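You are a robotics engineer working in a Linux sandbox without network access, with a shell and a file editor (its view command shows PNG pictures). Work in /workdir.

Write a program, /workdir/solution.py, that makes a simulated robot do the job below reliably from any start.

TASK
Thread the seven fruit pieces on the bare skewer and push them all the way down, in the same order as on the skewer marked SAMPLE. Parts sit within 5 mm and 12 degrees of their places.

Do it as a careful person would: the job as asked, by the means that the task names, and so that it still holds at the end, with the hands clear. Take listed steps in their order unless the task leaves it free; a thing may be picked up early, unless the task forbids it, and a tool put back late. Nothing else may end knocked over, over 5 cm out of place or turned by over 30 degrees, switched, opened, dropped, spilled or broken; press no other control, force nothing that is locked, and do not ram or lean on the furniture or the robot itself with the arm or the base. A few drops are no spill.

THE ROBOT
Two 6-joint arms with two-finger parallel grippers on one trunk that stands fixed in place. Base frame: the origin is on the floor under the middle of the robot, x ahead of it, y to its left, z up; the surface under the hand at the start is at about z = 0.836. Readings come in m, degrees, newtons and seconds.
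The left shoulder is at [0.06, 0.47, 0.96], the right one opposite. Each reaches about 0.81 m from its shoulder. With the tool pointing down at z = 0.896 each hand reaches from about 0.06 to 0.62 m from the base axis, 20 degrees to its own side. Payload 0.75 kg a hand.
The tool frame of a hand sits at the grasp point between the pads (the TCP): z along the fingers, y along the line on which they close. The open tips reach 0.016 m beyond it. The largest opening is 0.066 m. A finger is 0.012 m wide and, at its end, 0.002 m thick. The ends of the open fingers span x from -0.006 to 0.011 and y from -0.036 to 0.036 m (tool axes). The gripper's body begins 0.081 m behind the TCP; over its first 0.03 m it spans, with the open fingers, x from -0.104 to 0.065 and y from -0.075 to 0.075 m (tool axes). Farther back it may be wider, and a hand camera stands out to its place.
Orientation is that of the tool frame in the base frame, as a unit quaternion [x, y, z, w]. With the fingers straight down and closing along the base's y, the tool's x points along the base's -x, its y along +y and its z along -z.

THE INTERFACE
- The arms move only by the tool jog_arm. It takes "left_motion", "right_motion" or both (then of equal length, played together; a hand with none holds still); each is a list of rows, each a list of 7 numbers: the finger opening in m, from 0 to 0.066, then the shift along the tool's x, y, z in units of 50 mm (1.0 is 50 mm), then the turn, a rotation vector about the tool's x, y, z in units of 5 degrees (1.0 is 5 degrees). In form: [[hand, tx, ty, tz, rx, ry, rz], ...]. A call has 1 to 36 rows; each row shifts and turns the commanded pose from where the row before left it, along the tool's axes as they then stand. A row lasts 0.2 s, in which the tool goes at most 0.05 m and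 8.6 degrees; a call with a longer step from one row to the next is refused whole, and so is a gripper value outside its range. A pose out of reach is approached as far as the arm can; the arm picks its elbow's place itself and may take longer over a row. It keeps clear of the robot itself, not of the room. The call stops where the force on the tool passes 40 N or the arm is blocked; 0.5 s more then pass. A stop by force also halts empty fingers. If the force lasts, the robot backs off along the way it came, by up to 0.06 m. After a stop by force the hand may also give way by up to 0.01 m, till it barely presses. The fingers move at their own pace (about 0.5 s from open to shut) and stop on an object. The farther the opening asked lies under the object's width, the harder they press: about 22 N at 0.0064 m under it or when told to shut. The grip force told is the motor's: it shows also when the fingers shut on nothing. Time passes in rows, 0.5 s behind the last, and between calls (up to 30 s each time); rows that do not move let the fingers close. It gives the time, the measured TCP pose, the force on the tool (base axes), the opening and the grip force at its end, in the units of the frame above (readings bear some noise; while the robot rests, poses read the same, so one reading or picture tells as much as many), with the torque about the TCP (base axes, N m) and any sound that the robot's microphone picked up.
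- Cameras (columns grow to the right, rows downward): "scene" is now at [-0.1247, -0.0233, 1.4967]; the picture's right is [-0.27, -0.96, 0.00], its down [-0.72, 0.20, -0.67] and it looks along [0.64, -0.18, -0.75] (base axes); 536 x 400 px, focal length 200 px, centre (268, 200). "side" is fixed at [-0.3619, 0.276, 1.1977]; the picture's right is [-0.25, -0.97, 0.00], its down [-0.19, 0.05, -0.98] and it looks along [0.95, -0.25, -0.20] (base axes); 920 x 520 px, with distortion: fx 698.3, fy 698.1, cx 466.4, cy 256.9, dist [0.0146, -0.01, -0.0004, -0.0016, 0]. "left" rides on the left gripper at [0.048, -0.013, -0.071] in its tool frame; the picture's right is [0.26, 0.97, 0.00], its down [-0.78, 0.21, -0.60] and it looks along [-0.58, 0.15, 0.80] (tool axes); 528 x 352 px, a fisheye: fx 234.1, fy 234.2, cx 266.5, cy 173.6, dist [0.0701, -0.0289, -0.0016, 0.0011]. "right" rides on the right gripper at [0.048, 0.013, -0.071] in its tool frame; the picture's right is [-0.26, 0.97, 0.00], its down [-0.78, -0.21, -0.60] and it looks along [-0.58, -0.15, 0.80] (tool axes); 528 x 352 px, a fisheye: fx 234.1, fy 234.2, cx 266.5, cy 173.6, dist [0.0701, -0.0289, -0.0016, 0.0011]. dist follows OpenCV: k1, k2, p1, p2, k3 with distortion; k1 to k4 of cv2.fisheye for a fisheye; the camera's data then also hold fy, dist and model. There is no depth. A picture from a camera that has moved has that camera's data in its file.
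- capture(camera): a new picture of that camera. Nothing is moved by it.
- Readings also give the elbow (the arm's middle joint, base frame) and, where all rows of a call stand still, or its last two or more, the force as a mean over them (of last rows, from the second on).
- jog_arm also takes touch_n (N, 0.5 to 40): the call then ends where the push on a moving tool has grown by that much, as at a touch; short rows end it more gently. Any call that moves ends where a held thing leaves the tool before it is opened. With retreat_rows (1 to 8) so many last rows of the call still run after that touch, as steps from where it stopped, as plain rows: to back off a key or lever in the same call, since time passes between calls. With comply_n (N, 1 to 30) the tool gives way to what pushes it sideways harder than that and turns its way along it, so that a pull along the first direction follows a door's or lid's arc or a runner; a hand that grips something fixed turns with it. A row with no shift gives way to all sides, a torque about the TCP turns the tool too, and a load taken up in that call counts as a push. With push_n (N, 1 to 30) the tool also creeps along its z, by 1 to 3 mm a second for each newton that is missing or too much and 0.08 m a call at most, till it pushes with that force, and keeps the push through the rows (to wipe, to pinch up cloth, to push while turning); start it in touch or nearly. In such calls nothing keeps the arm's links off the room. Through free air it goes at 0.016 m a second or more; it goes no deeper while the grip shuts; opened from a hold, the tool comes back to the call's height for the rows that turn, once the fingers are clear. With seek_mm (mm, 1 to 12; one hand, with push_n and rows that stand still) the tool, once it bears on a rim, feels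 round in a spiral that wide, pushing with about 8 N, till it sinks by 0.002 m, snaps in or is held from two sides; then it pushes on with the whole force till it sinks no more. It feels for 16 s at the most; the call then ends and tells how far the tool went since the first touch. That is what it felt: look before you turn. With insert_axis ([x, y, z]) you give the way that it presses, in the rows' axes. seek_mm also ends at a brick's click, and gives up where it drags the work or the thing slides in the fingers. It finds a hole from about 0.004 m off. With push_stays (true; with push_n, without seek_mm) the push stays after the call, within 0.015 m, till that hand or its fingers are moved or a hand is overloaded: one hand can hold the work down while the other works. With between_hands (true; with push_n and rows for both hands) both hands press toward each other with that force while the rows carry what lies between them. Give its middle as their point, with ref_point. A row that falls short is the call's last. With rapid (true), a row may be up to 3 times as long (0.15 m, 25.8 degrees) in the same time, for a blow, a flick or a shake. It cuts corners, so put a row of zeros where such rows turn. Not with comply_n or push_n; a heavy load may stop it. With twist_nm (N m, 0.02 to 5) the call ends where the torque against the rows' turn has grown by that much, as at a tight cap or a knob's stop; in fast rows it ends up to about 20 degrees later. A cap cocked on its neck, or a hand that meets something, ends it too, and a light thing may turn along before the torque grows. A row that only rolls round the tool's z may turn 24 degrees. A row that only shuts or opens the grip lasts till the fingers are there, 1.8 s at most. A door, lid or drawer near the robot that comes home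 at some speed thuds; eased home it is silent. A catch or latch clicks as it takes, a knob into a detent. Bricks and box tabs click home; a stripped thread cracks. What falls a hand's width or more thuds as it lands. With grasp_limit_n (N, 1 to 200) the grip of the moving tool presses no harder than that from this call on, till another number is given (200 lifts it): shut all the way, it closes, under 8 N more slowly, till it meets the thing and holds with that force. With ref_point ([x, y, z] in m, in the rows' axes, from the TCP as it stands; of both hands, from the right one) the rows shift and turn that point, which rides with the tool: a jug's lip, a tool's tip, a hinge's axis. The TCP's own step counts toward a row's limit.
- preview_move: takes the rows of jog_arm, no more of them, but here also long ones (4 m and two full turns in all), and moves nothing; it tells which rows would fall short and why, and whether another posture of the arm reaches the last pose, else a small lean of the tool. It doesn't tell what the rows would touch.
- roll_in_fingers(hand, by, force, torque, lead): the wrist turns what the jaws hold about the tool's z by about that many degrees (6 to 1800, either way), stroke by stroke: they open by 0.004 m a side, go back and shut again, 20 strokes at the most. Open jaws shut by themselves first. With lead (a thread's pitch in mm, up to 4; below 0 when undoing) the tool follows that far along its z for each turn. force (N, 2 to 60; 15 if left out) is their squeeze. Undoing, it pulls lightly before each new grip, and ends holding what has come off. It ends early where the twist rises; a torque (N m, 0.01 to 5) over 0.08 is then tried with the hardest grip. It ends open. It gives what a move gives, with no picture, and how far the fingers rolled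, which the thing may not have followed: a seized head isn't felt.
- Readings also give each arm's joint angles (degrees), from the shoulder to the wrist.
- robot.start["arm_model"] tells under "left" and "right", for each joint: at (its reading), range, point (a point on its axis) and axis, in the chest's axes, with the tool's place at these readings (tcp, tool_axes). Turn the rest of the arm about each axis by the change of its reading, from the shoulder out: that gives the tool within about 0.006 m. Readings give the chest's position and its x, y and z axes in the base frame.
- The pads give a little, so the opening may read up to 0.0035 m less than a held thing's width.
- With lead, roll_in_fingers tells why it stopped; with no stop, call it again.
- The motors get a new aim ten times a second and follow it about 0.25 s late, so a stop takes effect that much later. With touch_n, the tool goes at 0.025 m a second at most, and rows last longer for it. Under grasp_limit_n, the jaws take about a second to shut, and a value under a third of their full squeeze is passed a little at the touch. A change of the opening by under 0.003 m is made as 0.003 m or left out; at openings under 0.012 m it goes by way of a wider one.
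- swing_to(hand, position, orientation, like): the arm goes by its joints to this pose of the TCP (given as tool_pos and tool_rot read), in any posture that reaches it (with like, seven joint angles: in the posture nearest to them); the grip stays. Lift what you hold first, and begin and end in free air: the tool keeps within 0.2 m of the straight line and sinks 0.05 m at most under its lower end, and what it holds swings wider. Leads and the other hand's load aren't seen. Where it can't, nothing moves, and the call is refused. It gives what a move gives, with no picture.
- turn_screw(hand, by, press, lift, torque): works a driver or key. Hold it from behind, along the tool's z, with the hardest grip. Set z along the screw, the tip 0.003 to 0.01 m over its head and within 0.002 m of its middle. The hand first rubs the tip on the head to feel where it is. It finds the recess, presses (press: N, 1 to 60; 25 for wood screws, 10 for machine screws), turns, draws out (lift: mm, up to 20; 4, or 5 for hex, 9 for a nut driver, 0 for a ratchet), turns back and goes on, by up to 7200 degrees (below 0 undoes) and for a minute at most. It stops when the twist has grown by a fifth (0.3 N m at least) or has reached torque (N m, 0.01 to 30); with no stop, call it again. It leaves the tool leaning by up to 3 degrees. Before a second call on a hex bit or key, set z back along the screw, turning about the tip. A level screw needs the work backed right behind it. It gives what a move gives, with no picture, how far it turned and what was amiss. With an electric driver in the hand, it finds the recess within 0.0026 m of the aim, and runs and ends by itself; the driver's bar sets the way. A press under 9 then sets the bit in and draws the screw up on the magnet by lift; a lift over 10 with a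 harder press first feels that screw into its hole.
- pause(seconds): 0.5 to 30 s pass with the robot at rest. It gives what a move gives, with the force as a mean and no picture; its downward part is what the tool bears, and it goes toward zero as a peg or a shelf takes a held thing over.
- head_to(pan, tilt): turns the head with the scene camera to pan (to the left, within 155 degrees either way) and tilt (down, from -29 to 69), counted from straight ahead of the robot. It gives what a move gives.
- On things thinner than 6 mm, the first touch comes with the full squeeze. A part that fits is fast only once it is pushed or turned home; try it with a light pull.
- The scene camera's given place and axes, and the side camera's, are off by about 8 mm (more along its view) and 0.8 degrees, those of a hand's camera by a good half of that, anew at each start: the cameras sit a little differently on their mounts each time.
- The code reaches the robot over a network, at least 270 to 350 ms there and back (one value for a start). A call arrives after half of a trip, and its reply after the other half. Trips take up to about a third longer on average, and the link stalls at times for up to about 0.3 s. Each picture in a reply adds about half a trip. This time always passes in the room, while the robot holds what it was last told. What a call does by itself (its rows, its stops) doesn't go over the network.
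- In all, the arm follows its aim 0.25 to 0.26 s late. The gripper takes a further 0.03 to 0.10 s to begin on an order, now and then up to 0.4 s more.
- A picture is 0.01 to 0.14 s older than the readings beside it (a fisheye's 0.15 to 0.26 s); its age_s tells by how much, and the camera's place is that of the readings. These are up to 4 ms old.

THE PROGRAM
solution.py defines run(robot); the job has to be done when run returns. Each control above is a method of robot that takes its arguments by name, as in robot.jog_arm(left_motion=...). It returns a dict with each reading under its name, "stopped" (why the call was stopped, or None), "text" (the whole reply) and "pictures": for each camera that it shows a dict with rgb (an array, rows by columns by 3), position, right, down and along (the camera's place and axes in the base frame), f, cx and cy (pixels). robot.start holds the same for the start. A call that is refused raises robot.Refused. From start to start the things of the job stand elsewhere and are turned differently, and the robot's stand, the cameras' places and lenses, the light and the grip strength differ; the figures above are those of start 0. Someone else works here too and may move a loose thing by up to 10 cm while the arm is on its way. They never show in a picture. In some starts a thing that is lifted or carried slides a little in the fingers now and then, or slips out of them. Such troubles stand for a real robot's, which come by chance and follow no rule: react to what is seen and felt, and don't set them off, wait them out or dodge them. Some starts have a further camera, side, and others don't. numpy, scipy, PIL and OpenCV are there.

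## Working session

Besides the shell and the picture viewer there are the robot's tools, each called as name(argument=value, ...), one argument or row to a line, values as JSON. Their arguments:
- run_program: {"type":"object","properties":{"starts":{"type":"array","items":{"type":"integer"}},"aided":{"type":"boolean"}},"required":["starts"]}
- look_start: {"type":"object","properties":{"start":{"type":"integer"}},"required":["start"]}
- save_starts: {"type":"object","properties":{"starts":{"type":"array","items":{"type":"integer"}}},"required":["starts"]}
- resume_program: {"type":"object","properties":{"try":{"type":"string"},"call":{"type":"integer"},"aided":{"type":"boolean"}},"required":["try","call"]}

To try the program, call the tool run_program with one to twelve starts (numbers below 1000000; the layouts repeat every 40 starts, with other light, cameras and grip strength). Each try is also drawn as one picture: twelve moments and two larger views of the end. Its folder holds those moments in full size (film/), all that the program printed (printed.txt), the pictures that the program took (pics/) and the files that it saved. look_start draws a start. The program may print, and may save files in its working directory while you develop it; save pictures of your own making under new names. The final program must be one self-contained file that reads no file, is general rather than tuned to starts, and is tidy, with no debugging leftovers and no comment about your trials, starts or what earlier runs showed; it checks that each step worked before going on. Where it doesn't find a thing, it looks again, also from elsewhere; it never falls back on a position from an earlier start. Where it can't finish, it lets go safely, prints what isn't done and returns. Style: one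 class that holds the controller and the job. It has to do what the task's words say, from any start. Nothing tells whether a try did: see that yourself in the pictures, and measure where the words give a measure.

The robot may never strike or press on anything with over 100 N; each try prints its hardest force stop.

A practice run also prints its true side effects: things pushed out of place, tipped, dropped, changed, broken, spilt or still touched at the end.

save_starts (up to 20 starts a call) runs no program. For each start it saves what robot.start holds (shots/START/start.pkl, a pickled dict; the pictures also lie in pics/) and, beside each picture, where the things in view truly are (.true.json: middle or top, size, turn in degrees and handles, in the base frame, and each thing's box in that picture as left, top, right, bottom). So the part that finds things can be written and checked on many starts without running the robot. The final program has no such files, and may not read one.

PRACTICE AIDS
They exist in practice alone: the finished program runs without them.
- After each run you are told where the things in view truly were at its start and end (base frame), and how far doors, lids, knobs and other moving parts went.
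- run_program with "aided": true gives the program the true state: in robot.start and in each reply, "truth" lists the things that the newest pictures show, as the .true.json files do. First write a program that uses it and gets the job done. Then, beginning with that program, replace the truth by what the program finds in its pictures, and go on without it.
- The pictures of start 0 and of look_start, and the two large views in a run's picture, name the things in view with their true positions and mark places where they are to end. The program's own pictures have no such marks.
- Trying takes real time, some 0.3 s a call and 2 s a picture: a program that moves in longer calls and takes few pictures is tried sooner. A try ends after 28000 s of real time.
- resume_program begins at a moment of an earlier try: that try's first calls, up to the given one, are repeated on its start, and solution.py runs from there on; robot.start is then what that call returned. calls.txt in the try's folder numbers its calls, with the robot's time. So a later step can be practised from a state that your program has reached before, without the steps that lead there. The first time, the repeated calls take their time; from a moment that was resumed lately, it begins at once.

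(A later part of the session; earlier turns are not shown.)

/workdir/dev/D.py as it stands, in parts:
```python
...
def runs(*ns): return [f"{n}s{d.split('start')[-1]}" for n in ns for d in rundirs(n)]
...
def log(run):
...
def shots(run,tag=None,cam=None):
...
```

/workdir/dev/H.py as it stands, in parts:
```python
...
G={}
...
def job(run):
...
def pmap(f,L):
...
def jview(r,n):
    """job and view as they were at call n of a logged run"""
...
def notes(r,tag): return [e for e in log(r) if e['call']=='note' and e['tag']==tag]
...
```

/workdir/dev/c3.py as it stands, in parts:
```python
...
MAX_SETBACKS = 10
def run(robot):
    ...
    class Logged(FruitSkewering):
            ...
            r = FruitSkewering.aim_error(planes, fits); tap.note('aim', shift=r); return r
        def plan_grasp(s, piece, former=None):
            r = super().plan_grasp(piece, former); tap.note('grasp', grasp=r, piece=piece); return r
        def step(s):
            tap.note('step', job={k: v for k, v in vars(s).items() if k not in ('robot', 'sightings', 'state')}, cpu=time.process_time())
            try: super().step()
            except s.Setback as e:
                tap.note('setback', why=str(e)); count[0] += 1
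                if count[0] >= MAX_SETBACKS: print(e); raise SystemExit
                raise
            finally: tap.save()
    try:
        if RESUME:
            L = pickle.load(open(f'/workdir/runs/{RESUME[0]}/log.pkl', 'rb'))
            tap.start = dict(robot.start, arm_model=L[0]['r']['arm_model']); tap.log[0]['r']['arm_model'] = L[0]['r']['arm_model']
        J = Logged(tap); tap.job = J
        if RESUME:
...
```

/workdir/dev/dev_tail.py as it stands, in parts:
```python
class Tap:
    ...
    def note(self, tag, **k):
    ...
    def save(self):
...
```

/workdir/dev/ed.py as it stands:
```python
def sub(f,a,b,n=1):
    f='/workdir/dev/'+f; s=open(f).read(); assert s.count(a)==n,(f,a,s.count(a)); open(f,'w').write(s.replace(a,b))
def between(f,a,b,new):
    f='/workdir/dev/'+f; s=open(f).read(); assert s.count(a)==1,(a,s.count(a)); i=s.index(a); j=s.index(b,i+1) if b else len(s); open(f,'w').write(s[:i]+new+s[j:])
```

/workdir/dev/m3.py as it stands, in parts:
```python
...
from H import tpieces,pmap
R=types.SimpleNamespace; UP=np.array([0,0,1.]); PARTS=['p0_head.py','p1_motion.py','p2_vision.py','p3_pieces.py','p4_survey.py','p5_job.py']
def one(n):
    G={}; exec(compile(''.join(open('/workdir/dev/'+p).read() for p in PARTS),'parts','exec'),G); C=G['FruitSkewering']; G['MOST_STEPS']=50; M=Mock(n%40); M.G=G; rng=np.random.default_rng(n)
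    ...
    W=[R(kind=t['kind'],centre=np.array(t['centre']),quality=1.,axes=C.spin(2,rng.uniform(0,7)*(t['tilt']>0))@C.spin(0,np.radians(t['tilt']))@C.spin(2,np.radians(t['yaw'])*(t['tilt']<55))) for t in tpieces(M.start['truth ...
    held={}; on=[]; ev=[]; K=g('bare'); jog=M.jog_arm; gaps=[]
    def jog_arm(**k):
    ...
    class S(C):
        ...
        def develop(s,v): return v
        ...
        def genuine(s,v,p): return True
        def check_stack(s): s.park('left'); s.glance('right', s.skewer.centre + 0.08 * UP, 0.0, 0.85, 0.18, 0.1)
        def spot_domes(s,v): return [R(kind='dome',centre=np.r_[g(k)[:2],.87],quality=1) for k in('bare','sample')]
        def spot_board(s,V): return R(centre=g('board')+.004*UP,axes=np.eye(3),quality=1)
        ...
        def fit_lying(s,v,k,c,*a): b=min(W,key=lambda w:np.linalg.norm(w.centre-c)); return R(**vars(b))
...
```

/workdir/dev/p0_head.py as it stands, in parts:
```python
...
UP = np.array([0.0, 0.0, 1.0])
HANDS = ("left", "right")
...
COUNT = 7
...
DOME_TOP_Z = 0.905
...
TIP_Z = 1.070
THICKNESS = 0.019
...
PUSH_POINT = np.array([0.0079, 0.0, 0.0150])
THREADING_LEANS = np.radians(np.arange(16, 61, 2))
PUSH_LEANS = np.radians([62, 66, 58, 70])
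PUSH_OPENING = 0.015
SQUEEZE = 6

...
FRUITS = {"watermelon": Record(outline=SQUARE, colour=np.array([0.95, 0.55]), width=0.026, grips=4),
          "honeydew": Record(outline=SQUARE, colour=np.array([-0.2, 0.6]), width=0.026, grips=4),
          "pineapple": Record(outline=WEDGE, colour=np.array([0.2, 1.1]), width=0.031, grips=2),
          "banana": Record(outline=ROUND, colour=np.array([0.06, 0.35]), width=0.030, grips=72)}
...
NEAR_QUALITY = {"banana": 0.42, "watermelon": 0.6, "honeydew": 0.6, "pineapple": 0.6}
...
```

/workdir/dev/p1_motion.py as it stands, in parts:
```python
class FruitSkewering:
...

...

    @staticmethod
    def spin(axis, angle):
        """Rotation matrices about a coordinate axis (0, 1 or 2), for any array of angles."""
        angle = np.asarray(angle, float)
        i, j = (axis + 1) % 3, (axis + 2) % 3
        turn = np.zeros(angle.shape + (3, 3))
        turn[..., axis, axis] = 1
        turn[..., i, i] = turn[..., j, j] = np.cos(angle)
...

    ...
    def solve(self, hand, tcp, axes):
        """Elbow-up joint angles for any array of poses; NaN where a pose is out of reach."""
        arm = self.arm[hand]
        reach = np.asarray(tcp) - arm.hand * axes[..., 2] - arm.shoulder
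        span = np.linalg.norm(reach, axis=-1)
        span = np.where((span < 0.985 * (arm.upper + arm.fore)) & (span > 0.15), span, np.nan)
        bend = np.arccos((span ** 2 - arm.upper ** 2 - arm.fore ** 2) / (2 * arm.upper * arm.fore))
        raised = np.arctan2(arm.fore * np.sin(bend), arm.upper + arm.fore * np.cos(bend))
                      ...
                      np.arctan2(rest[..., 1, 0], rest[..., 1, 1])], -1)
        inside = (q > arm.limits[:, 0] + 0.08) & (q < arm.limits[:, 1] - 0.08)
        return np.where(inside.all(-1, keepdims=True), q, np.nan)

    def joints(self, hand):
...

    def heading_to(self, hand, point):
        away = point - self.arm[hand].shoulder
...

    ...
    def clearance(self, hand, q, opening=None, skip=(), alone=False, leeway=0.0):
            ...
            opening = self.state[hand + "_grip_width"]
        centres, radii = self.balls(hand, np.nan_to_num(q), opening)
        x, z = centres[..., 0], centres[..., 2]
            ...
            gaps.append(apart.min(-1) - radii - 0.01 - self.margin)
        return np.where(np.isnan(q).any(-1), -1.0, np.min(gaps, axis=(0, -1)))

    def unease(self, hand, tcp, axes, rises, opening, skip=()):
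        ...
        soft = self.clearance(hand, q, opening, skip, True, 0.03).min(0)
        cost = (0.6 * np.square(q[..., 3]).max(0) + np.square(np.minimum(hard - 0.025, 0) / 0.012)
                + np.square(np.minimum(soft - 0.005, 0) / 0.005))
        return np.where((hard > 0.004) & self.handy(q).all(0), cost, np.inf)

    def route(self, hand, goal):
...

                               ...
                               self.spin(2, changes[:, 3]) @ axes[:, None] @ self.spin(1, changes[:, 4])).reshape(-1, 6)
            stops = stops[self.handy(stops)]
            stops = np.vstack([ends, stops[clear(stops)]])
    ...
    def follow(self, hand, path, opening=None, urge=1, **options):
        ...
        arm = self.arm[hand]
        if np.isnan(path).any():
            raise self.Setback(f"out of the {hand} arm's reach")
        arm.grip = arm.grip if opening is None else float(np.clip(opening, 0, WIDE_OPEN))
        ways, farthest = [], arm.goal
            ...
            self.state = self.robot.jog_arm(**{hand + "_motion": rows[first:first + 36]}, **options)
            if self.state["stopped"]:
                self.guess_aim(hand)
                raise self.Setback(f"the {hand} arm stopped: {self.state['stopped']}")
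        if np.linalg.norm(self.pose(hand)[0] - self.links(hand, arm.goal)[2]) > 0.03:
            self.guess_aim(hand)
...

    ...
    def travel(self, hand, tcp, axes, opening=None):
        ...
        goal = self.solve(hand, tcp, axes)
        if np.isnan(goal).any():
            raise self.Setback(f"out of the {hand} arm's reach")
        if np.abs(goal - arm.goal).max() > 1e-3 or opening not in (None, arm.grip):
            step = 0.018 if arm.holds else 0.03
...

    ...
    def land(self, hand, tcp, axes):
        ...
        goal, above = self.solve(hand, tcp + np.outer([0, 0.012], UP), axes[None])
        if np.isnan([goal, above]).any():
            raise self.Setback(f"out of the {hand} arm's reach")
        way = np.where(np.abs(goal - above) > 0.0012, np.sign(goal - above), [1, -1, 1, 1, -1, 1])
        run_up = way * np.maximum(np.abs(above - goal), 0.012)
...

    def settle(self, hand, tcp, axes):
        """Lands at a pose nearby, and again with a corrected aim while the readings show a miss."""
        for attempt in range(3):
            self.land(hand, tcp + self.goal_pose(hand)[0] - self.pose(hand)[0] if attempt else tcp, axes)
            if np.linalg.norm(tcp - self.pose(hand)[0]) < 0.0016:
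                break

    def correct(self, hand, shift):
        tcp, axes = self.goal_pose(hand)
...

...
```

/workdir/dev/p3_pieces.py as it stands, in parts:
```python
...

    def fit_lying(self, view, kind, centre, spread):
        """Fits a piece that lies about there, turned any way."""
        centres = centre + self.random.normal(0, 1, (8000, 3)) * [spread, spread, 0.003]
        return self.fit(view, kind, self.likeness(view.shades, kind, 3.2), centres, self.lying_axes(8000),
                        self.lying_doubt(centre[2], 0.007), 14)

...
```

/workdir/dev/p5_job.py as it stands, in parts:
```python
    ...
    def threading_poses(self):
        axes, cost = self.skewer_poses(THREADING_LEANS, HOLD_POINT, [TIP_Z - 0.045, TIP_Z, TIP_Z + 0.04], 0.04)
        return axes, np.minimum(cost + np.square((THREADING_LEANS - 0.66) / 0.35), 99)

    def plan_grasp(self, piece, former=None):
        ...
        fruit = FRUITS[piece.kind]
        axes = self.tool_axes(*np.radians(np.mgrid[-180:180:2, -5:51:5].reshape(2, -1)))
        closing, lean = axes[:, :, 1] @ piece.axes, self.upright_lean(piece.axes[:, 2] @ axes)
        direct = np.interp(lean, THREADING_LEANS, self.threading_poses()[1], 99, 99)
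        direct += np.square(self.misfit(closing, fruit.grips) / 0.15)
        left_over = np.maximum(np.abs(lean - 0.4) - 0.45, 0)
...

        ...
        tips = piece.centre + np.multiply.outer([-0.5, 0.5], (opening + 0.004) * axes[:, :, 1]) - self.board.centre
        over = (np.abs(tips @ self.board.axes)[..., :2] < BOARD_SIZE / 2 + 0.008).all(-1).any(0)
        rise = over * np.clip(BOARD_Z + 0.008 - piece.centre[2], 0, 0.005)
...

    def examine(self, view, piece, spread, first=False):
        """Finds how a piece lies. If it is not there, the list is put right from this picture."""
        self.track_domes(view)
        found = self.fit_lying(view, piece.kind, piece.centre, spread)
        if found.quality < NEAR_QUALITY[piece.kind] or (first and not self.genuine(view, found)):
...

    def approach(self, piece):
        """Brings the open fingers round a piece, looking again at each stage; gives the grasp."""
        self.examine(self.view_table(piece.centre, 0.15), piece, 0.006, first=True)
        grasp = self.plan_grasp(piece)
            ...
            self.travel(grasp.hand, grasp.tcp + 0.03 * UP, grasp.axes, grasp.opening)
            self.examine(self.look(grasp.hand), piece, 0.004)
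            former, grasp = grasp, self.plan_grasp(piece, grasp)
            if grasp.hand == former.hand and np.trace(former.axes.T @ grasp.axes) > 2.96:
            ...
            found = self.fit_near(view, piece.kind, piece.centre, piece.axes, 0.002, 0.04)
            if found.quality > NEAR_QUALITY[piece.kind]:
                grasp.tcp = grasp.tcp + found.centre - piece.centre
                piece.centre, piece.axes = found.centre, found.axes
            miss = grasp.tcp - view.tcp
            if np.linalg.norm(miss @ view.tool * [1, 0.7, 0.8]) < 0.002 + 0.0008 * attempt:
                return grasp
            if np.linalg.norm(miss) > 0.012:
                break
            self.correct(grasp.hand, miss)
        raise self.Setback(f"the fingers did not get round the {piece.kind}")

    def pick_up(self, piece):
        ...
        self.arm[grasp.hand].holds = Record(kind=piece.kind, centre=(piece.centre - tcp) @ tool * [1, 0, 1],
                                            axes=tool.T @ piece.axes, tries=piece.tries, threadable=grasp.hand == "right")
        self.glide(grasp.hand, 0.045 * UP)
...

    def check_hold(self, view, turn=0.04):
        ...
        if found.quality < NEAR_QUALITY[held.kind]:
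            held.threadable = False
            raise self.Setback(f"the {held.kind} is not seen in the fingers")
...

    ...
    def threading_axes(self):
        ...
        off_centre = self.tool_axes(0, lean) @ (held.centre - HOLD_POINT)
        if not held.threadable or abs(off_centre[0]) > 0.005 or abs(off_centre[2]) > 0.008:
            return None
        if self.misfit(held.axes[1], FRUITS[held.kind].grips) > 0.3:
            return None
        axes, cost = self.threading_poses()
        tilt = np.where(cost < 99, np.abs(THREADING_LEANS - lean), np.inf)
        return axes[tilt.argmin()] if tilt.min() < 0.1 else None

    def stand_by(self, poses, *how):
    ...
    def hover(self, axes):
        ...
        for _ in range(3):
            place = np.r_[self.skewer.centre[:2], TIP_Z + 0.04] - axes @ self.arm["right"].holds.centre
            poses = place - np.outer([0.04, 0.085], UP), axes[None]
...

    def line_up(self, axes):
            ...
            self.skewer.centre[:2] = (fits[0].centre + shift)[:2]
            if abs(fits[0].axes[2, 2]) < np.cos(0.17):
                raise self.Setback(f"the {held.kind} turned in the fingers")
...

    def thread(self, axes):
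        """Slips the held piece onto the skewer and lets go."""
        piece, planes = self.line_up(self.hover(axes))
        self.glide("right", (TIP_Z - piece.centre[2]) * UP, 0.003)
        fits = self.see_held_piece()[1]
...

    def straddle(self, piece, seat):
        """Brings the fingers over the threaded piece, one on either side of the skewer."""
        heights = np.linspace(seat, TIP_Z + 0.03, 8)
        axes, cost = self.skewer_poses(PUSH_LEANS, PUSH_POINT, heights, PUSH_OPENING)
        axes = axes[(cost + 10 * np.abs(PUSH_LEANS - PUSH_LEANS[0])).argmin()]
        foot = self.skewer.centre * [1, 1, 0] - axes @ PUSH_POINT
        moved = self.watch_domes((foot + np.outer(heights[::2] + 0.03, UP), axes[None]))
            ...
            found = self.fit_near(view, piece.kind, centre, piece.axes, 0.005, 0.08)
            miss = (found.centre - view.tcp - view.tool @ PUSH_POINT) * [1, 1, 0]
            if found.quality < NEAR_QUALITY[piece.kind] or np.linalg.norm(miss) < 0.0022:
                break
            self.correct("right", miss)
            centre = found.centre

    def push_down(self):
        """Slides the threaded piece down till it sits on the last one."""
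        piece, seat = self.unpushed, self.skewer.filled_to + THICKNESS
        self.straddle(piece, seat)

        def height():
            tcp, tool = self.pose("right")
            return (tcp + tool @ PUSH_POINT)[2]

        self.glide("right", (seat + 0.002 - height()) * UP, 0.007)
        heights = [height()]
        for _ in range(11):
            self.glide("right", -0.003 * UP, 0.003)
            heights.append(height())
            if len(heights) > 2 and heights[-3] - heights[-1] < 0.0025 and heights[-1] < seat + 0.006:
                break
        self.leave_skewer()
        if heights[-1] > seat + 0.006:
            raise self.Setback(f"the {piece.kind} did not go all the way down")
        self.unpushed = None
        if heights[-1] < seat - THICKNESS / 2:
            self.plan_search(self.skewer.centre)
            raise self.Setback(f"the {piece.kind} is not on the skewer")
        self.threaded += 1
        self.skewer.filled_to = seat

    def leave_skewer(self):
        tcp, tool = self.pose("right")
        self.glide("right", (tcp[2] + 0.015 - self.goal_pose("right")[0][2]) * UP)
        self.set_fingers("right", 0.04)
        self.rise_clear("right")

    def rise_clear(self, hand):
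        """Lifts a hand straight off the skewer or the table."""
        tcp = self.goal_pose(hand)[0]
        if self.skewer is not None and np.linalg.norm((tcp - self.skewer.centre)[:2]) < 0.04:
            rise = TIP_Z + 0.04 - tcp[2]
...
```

```bash
cd /workdir/dev; python3 - <<'EOF'
import sys; sys.path.insert(0,'/workdir/dev')
from ed import *
between('p4_survey.py',"    def read_stack(","    def track_domes(",'''    def read_stack(self, view, dome):
        """The kinds on a skewer from the bottom up, if this view shows them all clearly from the side."""
        toward = view.origin - np.r_[dome.centre[:2], DOME_TOP_Z + 0.07]
        if not toward[2] < 0.75 * np.hypot(*toward[:2]) < 0.22:
            return None
        front = np.r_[dome.centre[:2], DOME_TOP_Z] + 0.013 * self.unit(toward * [1, 1, 0])
        heights = (np.arange(-3, 8 * COUNT + 3) + 0.5) * THICKNESS / 8
        kinds = [self.identify(view, front + height * UP, np.array([0.005, 0.005, 0.001])) for height in heights]
        shown = np.array([[kind == name for name in FRUITS] for kind in kinds])
        votes = max((shown[first:first + 8 * COUNT].reshape(COUNT, 8, -1).sum(1) for first in range(7)),
                    key=lambda counts: counts.max(1).sum())
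        stack = [list(FRUITS)[kind] for kind in votes.argmax(1)]
        return stack if votes.max(1).min() >= 5 and len(set(stack)) > 2 else None

''')
between('p4_survey.py',"    def read_order(","    def list_pieces(",'''    def view_stack(self, dome):
        """Reads a skewer in a new picture from the side."""
        self.park("left")
        view = self.glance("right", dome.centre + 0.09 * UP, self.random.normal(0, 0.35), 0.85, 0.19, 0.3)
        self.track_domes(view)
        return self.read_stack(view, dome)

    def read_order(self, views):
        """Takes the skewer that two views read alike for the sample, and the other for the bare one."""
        domes = [self.sample, self.skewer]
        for view in views:
            self.track_domes(view)
        readings = [[self.read_stack(view, dome) for view in views] for dome in domes]
        for turn in (0, 0, 0, 1, 1, 0, 0, 1, 0, 1):
            stack = self.view_stack(domes[turn])
            if stack and stack in readings[turn]:
                self.sample, self.skewer, self.order = domes[turn], domes[1 - turn], stack
                self.skewer.filled_to = DOME_TOP_Z
                return
            readings[turn].append(stack)
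        raise self.Setback("the sample could not be read")

''')
between('p5_job.py',"    def check_stack(","    def let_go(",'''    def check_stack(self):
        if not any(self.view_stack(self.skewer) == self.order for _ in range(3)):
            print("The pictures do not confirm that the skewer is filled like the sample.")

''')
EOF
cat > t_o.py <<'EOF'
from H import *
def one(r):
    st=notes(r,'step'); end=[e for e in st if e['job']['order']][0]; o=[]
    for s in shots(r):
        if s['n']>end['n']: break
        J,v=jview(r,s['n']); vars(J).update(end['job']); v=J.develop(v)
        for d,t in((J.sample,''),(J.skewer,'BARE')):
            k=J.read_stack(v,d); to=v.origin-np.r_[d.centre[:2],.975]
            if k or (not t and 'read_order' in s['tag'] ): k=''.join(x[0] for x in k or '-'); o.append(f"{s['n']}{t}:{'ok' if k=='pwbphwp' else k}@{np.degrees(np.arctan2(to[2],np.hypot(*to[:2]))):.0f}")
    return r+' '+' '.join(o)
print('; '.join(pmap(one,sys.argv[1:] or runs(19,21))))
EOF
python3 t_o.py; python3 -c "
from H import *
for r in runs(21):
    J=job(r); o=[]; z=[]
    for e in log(r):
        if e['call']=='jog_arm' and 'right_motion' in e['args']:
            J.arm['right'].offset=e['arm']['right']['offset']; J.state=e['r']; p,A=J.pose('right'); p=p+A@G['PUSH_POINT']
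            if 'straddle' in e['stack']: p0=p; f=0
            if e['stack'][2]=='push_down': p1=p; f=max(f,e['r']['right_grasp_force'])
            if e['stack'][1:3]==['glide','leave_skewer']: y=A[:,1]; x=np.cross(y,[0,0,1]); o.append(f'{(p1-p0)@x*1000:.0f},{(p1-p0)@y*1000:.0f}f{f:.1f}')
    print(r,*o)
"
```

```text
19s0 23:ok@28 25:ok@31; 19s20 25:ok@30; 21s18 25:ok@32; 21s19 25:ok@31; 21s20 25:ok@31; 21s25 25:ok@35 43:-@30 45:ok@27; 21s32 43:-@28 45:ok@28 47:-@25 49:ok@28 51:-@46 53:ok@28 55:-@36 57:ok@28 77:ok@32; 21s38 25:ok@34; 21s5 25:ok@32; 21s7 25:ok@33
21s18 2,-1f0.1 3,-0f0.1 2,4f0.5
21s19 2,3f0.1 3,3f0.2 3,3f0.4 3,2f0.5 1,1f0.1 2,1f0.1 4,-0f0.1
21s20 1,4f0.2 0,3f0.0 1,6f0.4 7,2f0.3 4,1f0.1 3,5f0.1
21s25 3,3f0.1 2,1f0.2 3,2f0.1 0,3f0.1 2,3f0.1 1,0f0.2 1,4f0.1
21s32 1,3f0.2 3,3f0.1 3,3f0.1 1,5f2.7 4,2f0.7 1,1f0.2 1,2f0.0
21s38 2,5f0.1 1,5f0.1 0,3f0.1 2,4f0.1 3,3f0.1
21s5 1,1f0.1 3,3f0.4 2,4f0.0 4,3f0.2 2,4f0.1 2,2f0.1
21s7 2,5f0.1 1,2f0.1 0,1f0.1 1,1f0.1 2,1f0.2 3,1f0.2 3,-1f0.2
```

```bash
cd /workdir/dev; python3 - <<'EOF'
import sys; sys.path.insert(0,'/workdir/dev')
from ed import *
f='p1_motion.py'
sub(f,'''"""Elbow-up joint angles for any array of poses; NaN where a pose is out of reach."""''','''"""Elbow-up joint angles for any array of poses; one out of reach is approached as far as can be."""''')
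sub(f,'''        span = np.linalg.norm(reach, axis=-1)
        span = np.where((span < 0.985 * (arm.upper + arm.fore)) & (span > 0.15), span, np.nan)
''','''        span = np.clip(np.linalg.norm(reach, axis=-1), 0.1, 0.998 * (arm.upper + arm.fore))
''')
sub(f,'''        inside = (q > arm.limits[:, 0] + 0.08) & (q < arm.limits[:, 1] - 0.08)
        return np.where(inside.all(-1, keepdims=True), q, np.nan)
''','''        return np.clip(q, *arm.limits.T)
''')
between(f,"    @staticmethod\n    def handy(","    def heading_to(",'''    def handy(self, hand, q):
        """Whether joint angles keep off their limits, the stretched elbow and the stretched wrist."""
        arm = self.arm[hand]
        inside = ((q > arm.limits[:, 0] + 0.09) & (q < arm.limits[:, 1] - 0.09)).all(-1)
        bend = q[..., 2] - arm.crook
        return inside & (bend > 0.27) & (bend < 2.6) & (q[..., 4] > 0.22) & (np.abs(q[..., 3]) < 2.3)

''')
sub(f,"self.balls(hand, np.nan_to_num(q), opening)","self.balls(hand, q, opening)")
sub(f,"return np.where(np.isnan(q).any(-1), -1.0, np.min(gaps, axis=(0, -1)))","return np.min(gaps, axis=(0, -1))")
sub(f,"self.handy(q)","self.handy(hand, q)",2)
sub(f,"self.handy(stops)","self.handy(hand, stops)")
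sub(f,'''        cost = (0.6 * np.square(q[..., 3]).max(0) + np.square''','''        stretched = np.maximum(0.45 + self.arm[hand].crook - q[..., 2], 0)
        cost = ((0.6 * np.square(q[..., 3]) + 10 * stretched).max(0) + np.square''')
sub(f,'''        if np.isnan(path).any():
            raise self.Setback(f"out of the {hand} arm's reach")
''','')
sub(f,'''        if np.isnan(goal).any():
            raise self.Setback(f"out of the {hand} arm's reach")
''','')
sub(f,'''        if np.isnan([goal, above]).any():
            raise self.Setback(f"out of the {hand} arm's reach")
''','')
sub(f,'''            if self.state["stopped"]:
                self.guess_aim(hand)
                raise self.Setback(f"the {hand} arm stopped: {self.state['stopped']}")''','''            if self.state["stopped"]:
                for either in HANDS:
                    self.guess_aim(either)
                raise self.Setback(self.state["stopped"])''')
between(f,"    def settle(","    def correct(",'''    def settle(self, hand, tcp, axes):
        """Lands at a pose nearby, and once more if the readings show a miss that is not due to an obstacle."""
        self.land(hand, tcp, axes)
        miss = tcp - self.pose(hand)[0]
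        if np.linalg.norm(miss) > 0.002 and miss[2] > -0.008:
            self.correct(hand, miss)

''')
f='p0_head.py'
sub(f,"SQUEEZE = 6","SQUEEZE = 10")
sub(f,"PUSH_OPENING = 0.015","PUSH_OPENING = 0.0135")
sub(f,"np.arange(16, 61, 2)","np.arange(16, 63, 2)")
f='p3_pieces.py'
sub(f,"def fit_lying(self, view, kind, centre, spread):","def fit_lying(self, view, kind, centre, spread, leeway):")
sub(f,"self.lying_doubt(centre[2], 0.007), 14)","self.lying_doubt(centre[2], leeway), 14)")
sub(f,'''"""Fits a piece that lies about there, turned any way."""''','''"""Fits a piece that lies about there, turned any way; `leeway` is for its height."""''')
f='p5_job.py'
sub(f,"def examine(self, view, piece, spread, first=False):","def examine(self, view, piece, first=False):")
sub(f,"self.fit_lying(view, piece.kind, piece.centre, spread)","self.fit_lying(view, piece.kind, piece.centre, *((0.006, 0.005) if first else (0.004, 0.0025)))")
sub(f,"piece, 0.006, first=True)","piece, first=True)")
sub(f,"piece, 0.004)\n","piece)\n")
sub(f,"[TIP_Z - 0.045, TIP_Z, TIP_Z + 0.04], 0.04)","[TIP_Z - 0.045, TIP_Z, TIP_Z + 0.03], 0.04)")
sub(f,"np.mgrid[-180:180:2, -5:51:5]","np.mgrid[-180:180:2, -4:53:4]")
sub(f,'''        direct = np.interp(lean, THREADING_LEANS, self.threading_poses()[1], 99, 99)
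''','''        direct = self.threading_cost(lean, self.threading_poses()[1], 0.11).min(-1)
''')
sub(f,'''    def plan_grasp(''','''    @staticmethod
    def threading_cost(lean, costs, tolerance):
        """The cost of each threading pose for a piece whose hole is upright at this lean."""
        tilt = np.abs(np.subtract.outer(lean, THREADING_LEANS))
        return np.where(tilt < tolerance, costs + np.square(tilt / 0.04), 99)

    def plan_grasp(''')
sub(f,"BOARD_SIZE / 2 + 0.008","BOARD_SIZE / 2 + 0.012")
sub(f,'''            if np.linalg.norm(miss @ view.tool * [1, 0.7, 0.8]) < 0.002 + 0.0008 * attempt:
                return grasp
            if np.linalg.norm(miss) > 0.012:
                break
            self.correct(grasp.hand, miss)
''','''            if np.linalg.norm(miss @ view.tool * [1, 0.5, 0.7]) < 0.0022 + 0.0013 * attempt:
                return grasp
            blocked = (self.pose(grasp.hand)[0] - self.goal_pose(grasp.hand)[0] - 0.8 * miss)[2] > 0.016
            if blocked or np.linalg.norm(miss) > 0.012:
                break
            self.correct(grasp.hand, 0.8 * miss)
''')
sub(f,'''        if self.misfit(held.axes[1], FRUITS[held.kind].grips) > 0.3:
            return None
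        axes, cost = self.threading_poses()
        tilt = np.where(cost < 99, np.abs(THREADING_LEANS - lean), np.inf)
        return axes[tilt.argmin()] if tilt.min() < 0.1 else None
''','''        if self.misfit(held.axes[1], FRUITS[held.kind].grips) > 0.3 or abs(held.axes[1, 2]) > 0.14:
            return None
        axes, costs = self.threading_poses()
        costs = self.threading_cost(lean, costs, 0.15)
        return axes[costs.argmin()] if costs.min() < 99 else None
''')
sub(f,"if not held.threadable or abs(off_centre[0]) > 0.005","if held.chances <= 0 or abs(off_centre[0]) > 0.006")
sub(f,'threadable=grasp.hand == "right")','chances=3)')
sub(f,"held.threadable = False","held.chances -= 1")
sub(f,"np.cos(0.17)","np.cos(0.2)")
sub(f,'''        piece, planes = self.line_up(self.hover(axes))
''','''        self.arm["right"].holds.chances -= 1
        piece, planes = self.line_up(self.hover(axes))
''')
sub(f,"TIP_Z + 0.04] - axes @ self.arm","TIP_Z + 0.036] - axes @ self.arm")
between(f,"    def push_down(","    def rise_clear(",'''    def push_down(self):
        """Slides the threaded piece down till it sits on the last one."""
        piece, seat = self.unpushed, self.skewer.filled_to + THICKNESS
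        line = self.straddle(piece, seat)

        def pusher():
            tcp, tool = self.pose("right")
            return tcp + tool @ PUSH_POINT

        heights = [pusher()[2]]
        for _ in range(18):
            drift = np.clip(0.6 * (line - pusher()[:2]), -0.002, 0.002)
            self.glide("right", np.r_[drift, -np.clip(heights[-1] - seat - 0.001, 0.003, 0.028)], 0.007)
            heights.append(pusher()[2])
            stalled = len(heights) > 3 and heights[-3] - heights[-1] < 0.0025 and heights[-1] < seat + 0.006
            if stalled or (self.pose("right")[0] - self.goal_pose("right")[0])[2] > 0.03 - 0.004:
                break
        caught = self.state["right_grasp_force"] > 1.5
        self.leave_skewer(caught)
        if caught or heights[-1] > seat + 0.006:
            raise self.Setback(f"the {piece.kind} did not go cleanly all the way down")
        self.unpushed = None
        if heights[-1] < seat - THICKNESS / 2:
            self.plan_search(self.skewer.centre)
            raise self.Setback(f"the {piece.kind} is not on the skewer")
        self.threaded += 1
        self.skewer.filled_to = seat

    def leave_skewer(self, caught):
        """Lifts the fingers off the piece and opens them; if they are caught on it, they open first."""
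        lag = (self.pose("right")[0] - self.goal_pose("right")[0])[2]
        self.glide("right", (lag + (0.002 if caught else 0.015)) * UP)
        self.set_fingers("right", 0.04)
        self.rise_clear("right")

''')
sub(f,"> 0.03 - 0.004:","> 0.022:")
sub(f,'''one on either side of the skewer."""
        heights''','''one on either side of the skewer; gives the line to push along."""
        heights''')
sub(f,'''            miss = (found.centre - view.tcp - view.tool @ PUSH_POINT) * [1, 1, 0]
            if found.quality < NEAR_QUALITY[piece.kind] or np.linalg.norm(miss) < 0.0022:
                break
            self.correct("right", miss)
            centre = found.centre
''','''            if found.quality > NEAR_QUALITY[piece.kind]:
                centre = found.centre
            line = centre[:2] + 0.002 * self.unit(axes[:2, 2])
            miss = line - (view.tcp + view.tool @ PUSH_POINT)[:2]
            if np.linalg.norm(miss) < 0.003:
                break
            self.correct("right", np.r_[miss, 0])
        return line
''')
sub(f,"foot = self.skewer.centre * [1, 1, 0] - axes @ PUSH_POINT","foot = (self.skewer.centre + 0.002 * axes[:, 2]) * [1, 1, 0] - axes @ PUSH_POINT")
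sub('m3.py',"s.park('left'); s.glance('right', s.skewer.centre + 0.08 * UP, 0.0, 0.85, 0.18, 0.1)","s.park('left'); s.glance('right', s.skewer.centre + 0.09 * UP, 0.0, 0.85, 0.19, 0.3)")
sub('m3.py',"K=g('bare');","K=g('bare')+SH;")
sub('m3.py',"centre=np.r_[g(k)[:2],.87]","centre=np.r_[(g(k)+SH*(k=='bare'))[:2],.87]")
sub('m3.py',"def one(n):","SH=np.array(eval(os.environ.get('SH','[0,0,0]')))\ndef one(n):")
sub('c3.py',"""            try: super().step()
            except s.Setback as e:
                tap.note('setback', why=str(e)); count[0] += 1
                if count[0] >= MAX_SETBACKS: print(e); raise SystemExit
                raise
            finally: tap.save()""","""            super().step()
        def attempt(s, action, *a):
            import io, contextlib
            out = io.StringIO()
            try:
                with contextlib.redirect_stdout(out): ok = super().attempt(action, *a)
                if out.getvalue(): print(tap.n, out.getvalue().replace('Setback: ', '')[:70].strip())
                if not ok: tap.note('setback', why=out.getvalue()[9:70].strip()); count[0] += 1
                if count[0] >= MAX_SETBACKS or tap.n > 1300: raise SystemExit
                return ok
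            finally: tap.save()""")
EOF
grep -n "grasp_force\|nan" mock.py p*_*.py | grep -v old | cut -c1-140; SH="[.052,-.016,0]" python3 m3.py "[18,7]" v | cut -c1-400;  SH="[.06,.01,0]" python3 m3.py "[18,25]" v | cut -c1-400
```

```text
p0_head.py:86:          "banana": Record(outline=ROUND, colour=np.array([0.06, 0.35]), width=0.030, grips=72)}
p0_head.py:90:LEAST_QUALITY = {"dome": 0.25, "banana": 0.25, "watermelon": 0.65, "honeydew": 0.65, "pineapple": 0.65}
p0_head.py:91:NEAR_QUALITY = {"banana": 0.42, "watermelon": 0.6, "honeydew": 0.6, "pineapple": 0.6}
p3_pieces.py:6:        """How much each pixel has the colour of a fruit, from 0 to 1; a banana is lighter than `darkest`."""
p3_pieces.py:13:        if kind == "banana":
p3_pieces.py:29:        return "pineapple" if yellow > np.interp(light, [4.8, 5.45], [0.62, 0.33]) else "banana"
p3_pieces.py:173:        """Whether a fit has its kind's colour; a banana, being so plain, also has to show its hole."""
p3_pieces.py:179:        return piece.kind != "banana" or self.hole_depth(view, mouths, piece.axes, 0.4).max() > 0.04
p3_pieces.py:187:        if kind == "banana":
p4_survey.py:166:        """Lists the pieces, the surest first. An overexposed pineapple wedge can pass for a banana."""
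p4_survey.py:169:            return piece.quality * (0.35 if piece.kind == "banana" else 1) / (1 + remote ** 6)
p5_job.py:329:        caught = self.state["right_grasp_force"] > 1.5
18 16s c265 p129 d0.20 s0.99 Lp24 d Rp48 T50/39; Lw24 d Rw48 T50/39; Lb20 d Rb48 T50/39; Rp48 T50/39; Rh48 T50/39; Lw28 d Rw52 T52/39; Lp24 d Rp52 T52/39; 
7 14s c233 p117 d0.21 s1.00 Rp32 T34/44; Rw52 T52/44; Rb52 T30/44; Rp36 T36/44; Lh20 d Rh40 T40/44; Rw40 T40/44; Lp24 d Rp40 T40/44; 
18 18s c266 p129 d0.20 s0.99 Lp24 d Rp52 T54/40; Lw24 d Rw52 T54/40; Lb20 d Rb52 T54/40; Rp52 T54/40; Rh52 T54/40; Lw28 d Rw52 T54/40; Lp24 d Rp52 T54/40; 
25 15s c231 p117 d0.20 s1.00 Rp52 T52/39; Rw44 T44/39; Rb40 T40/39; Lp48 d21 Rp40 T40/39; Rh40 T40/39; Rw12 T40/39; Lp36 d Rp40 T40/39; 
```

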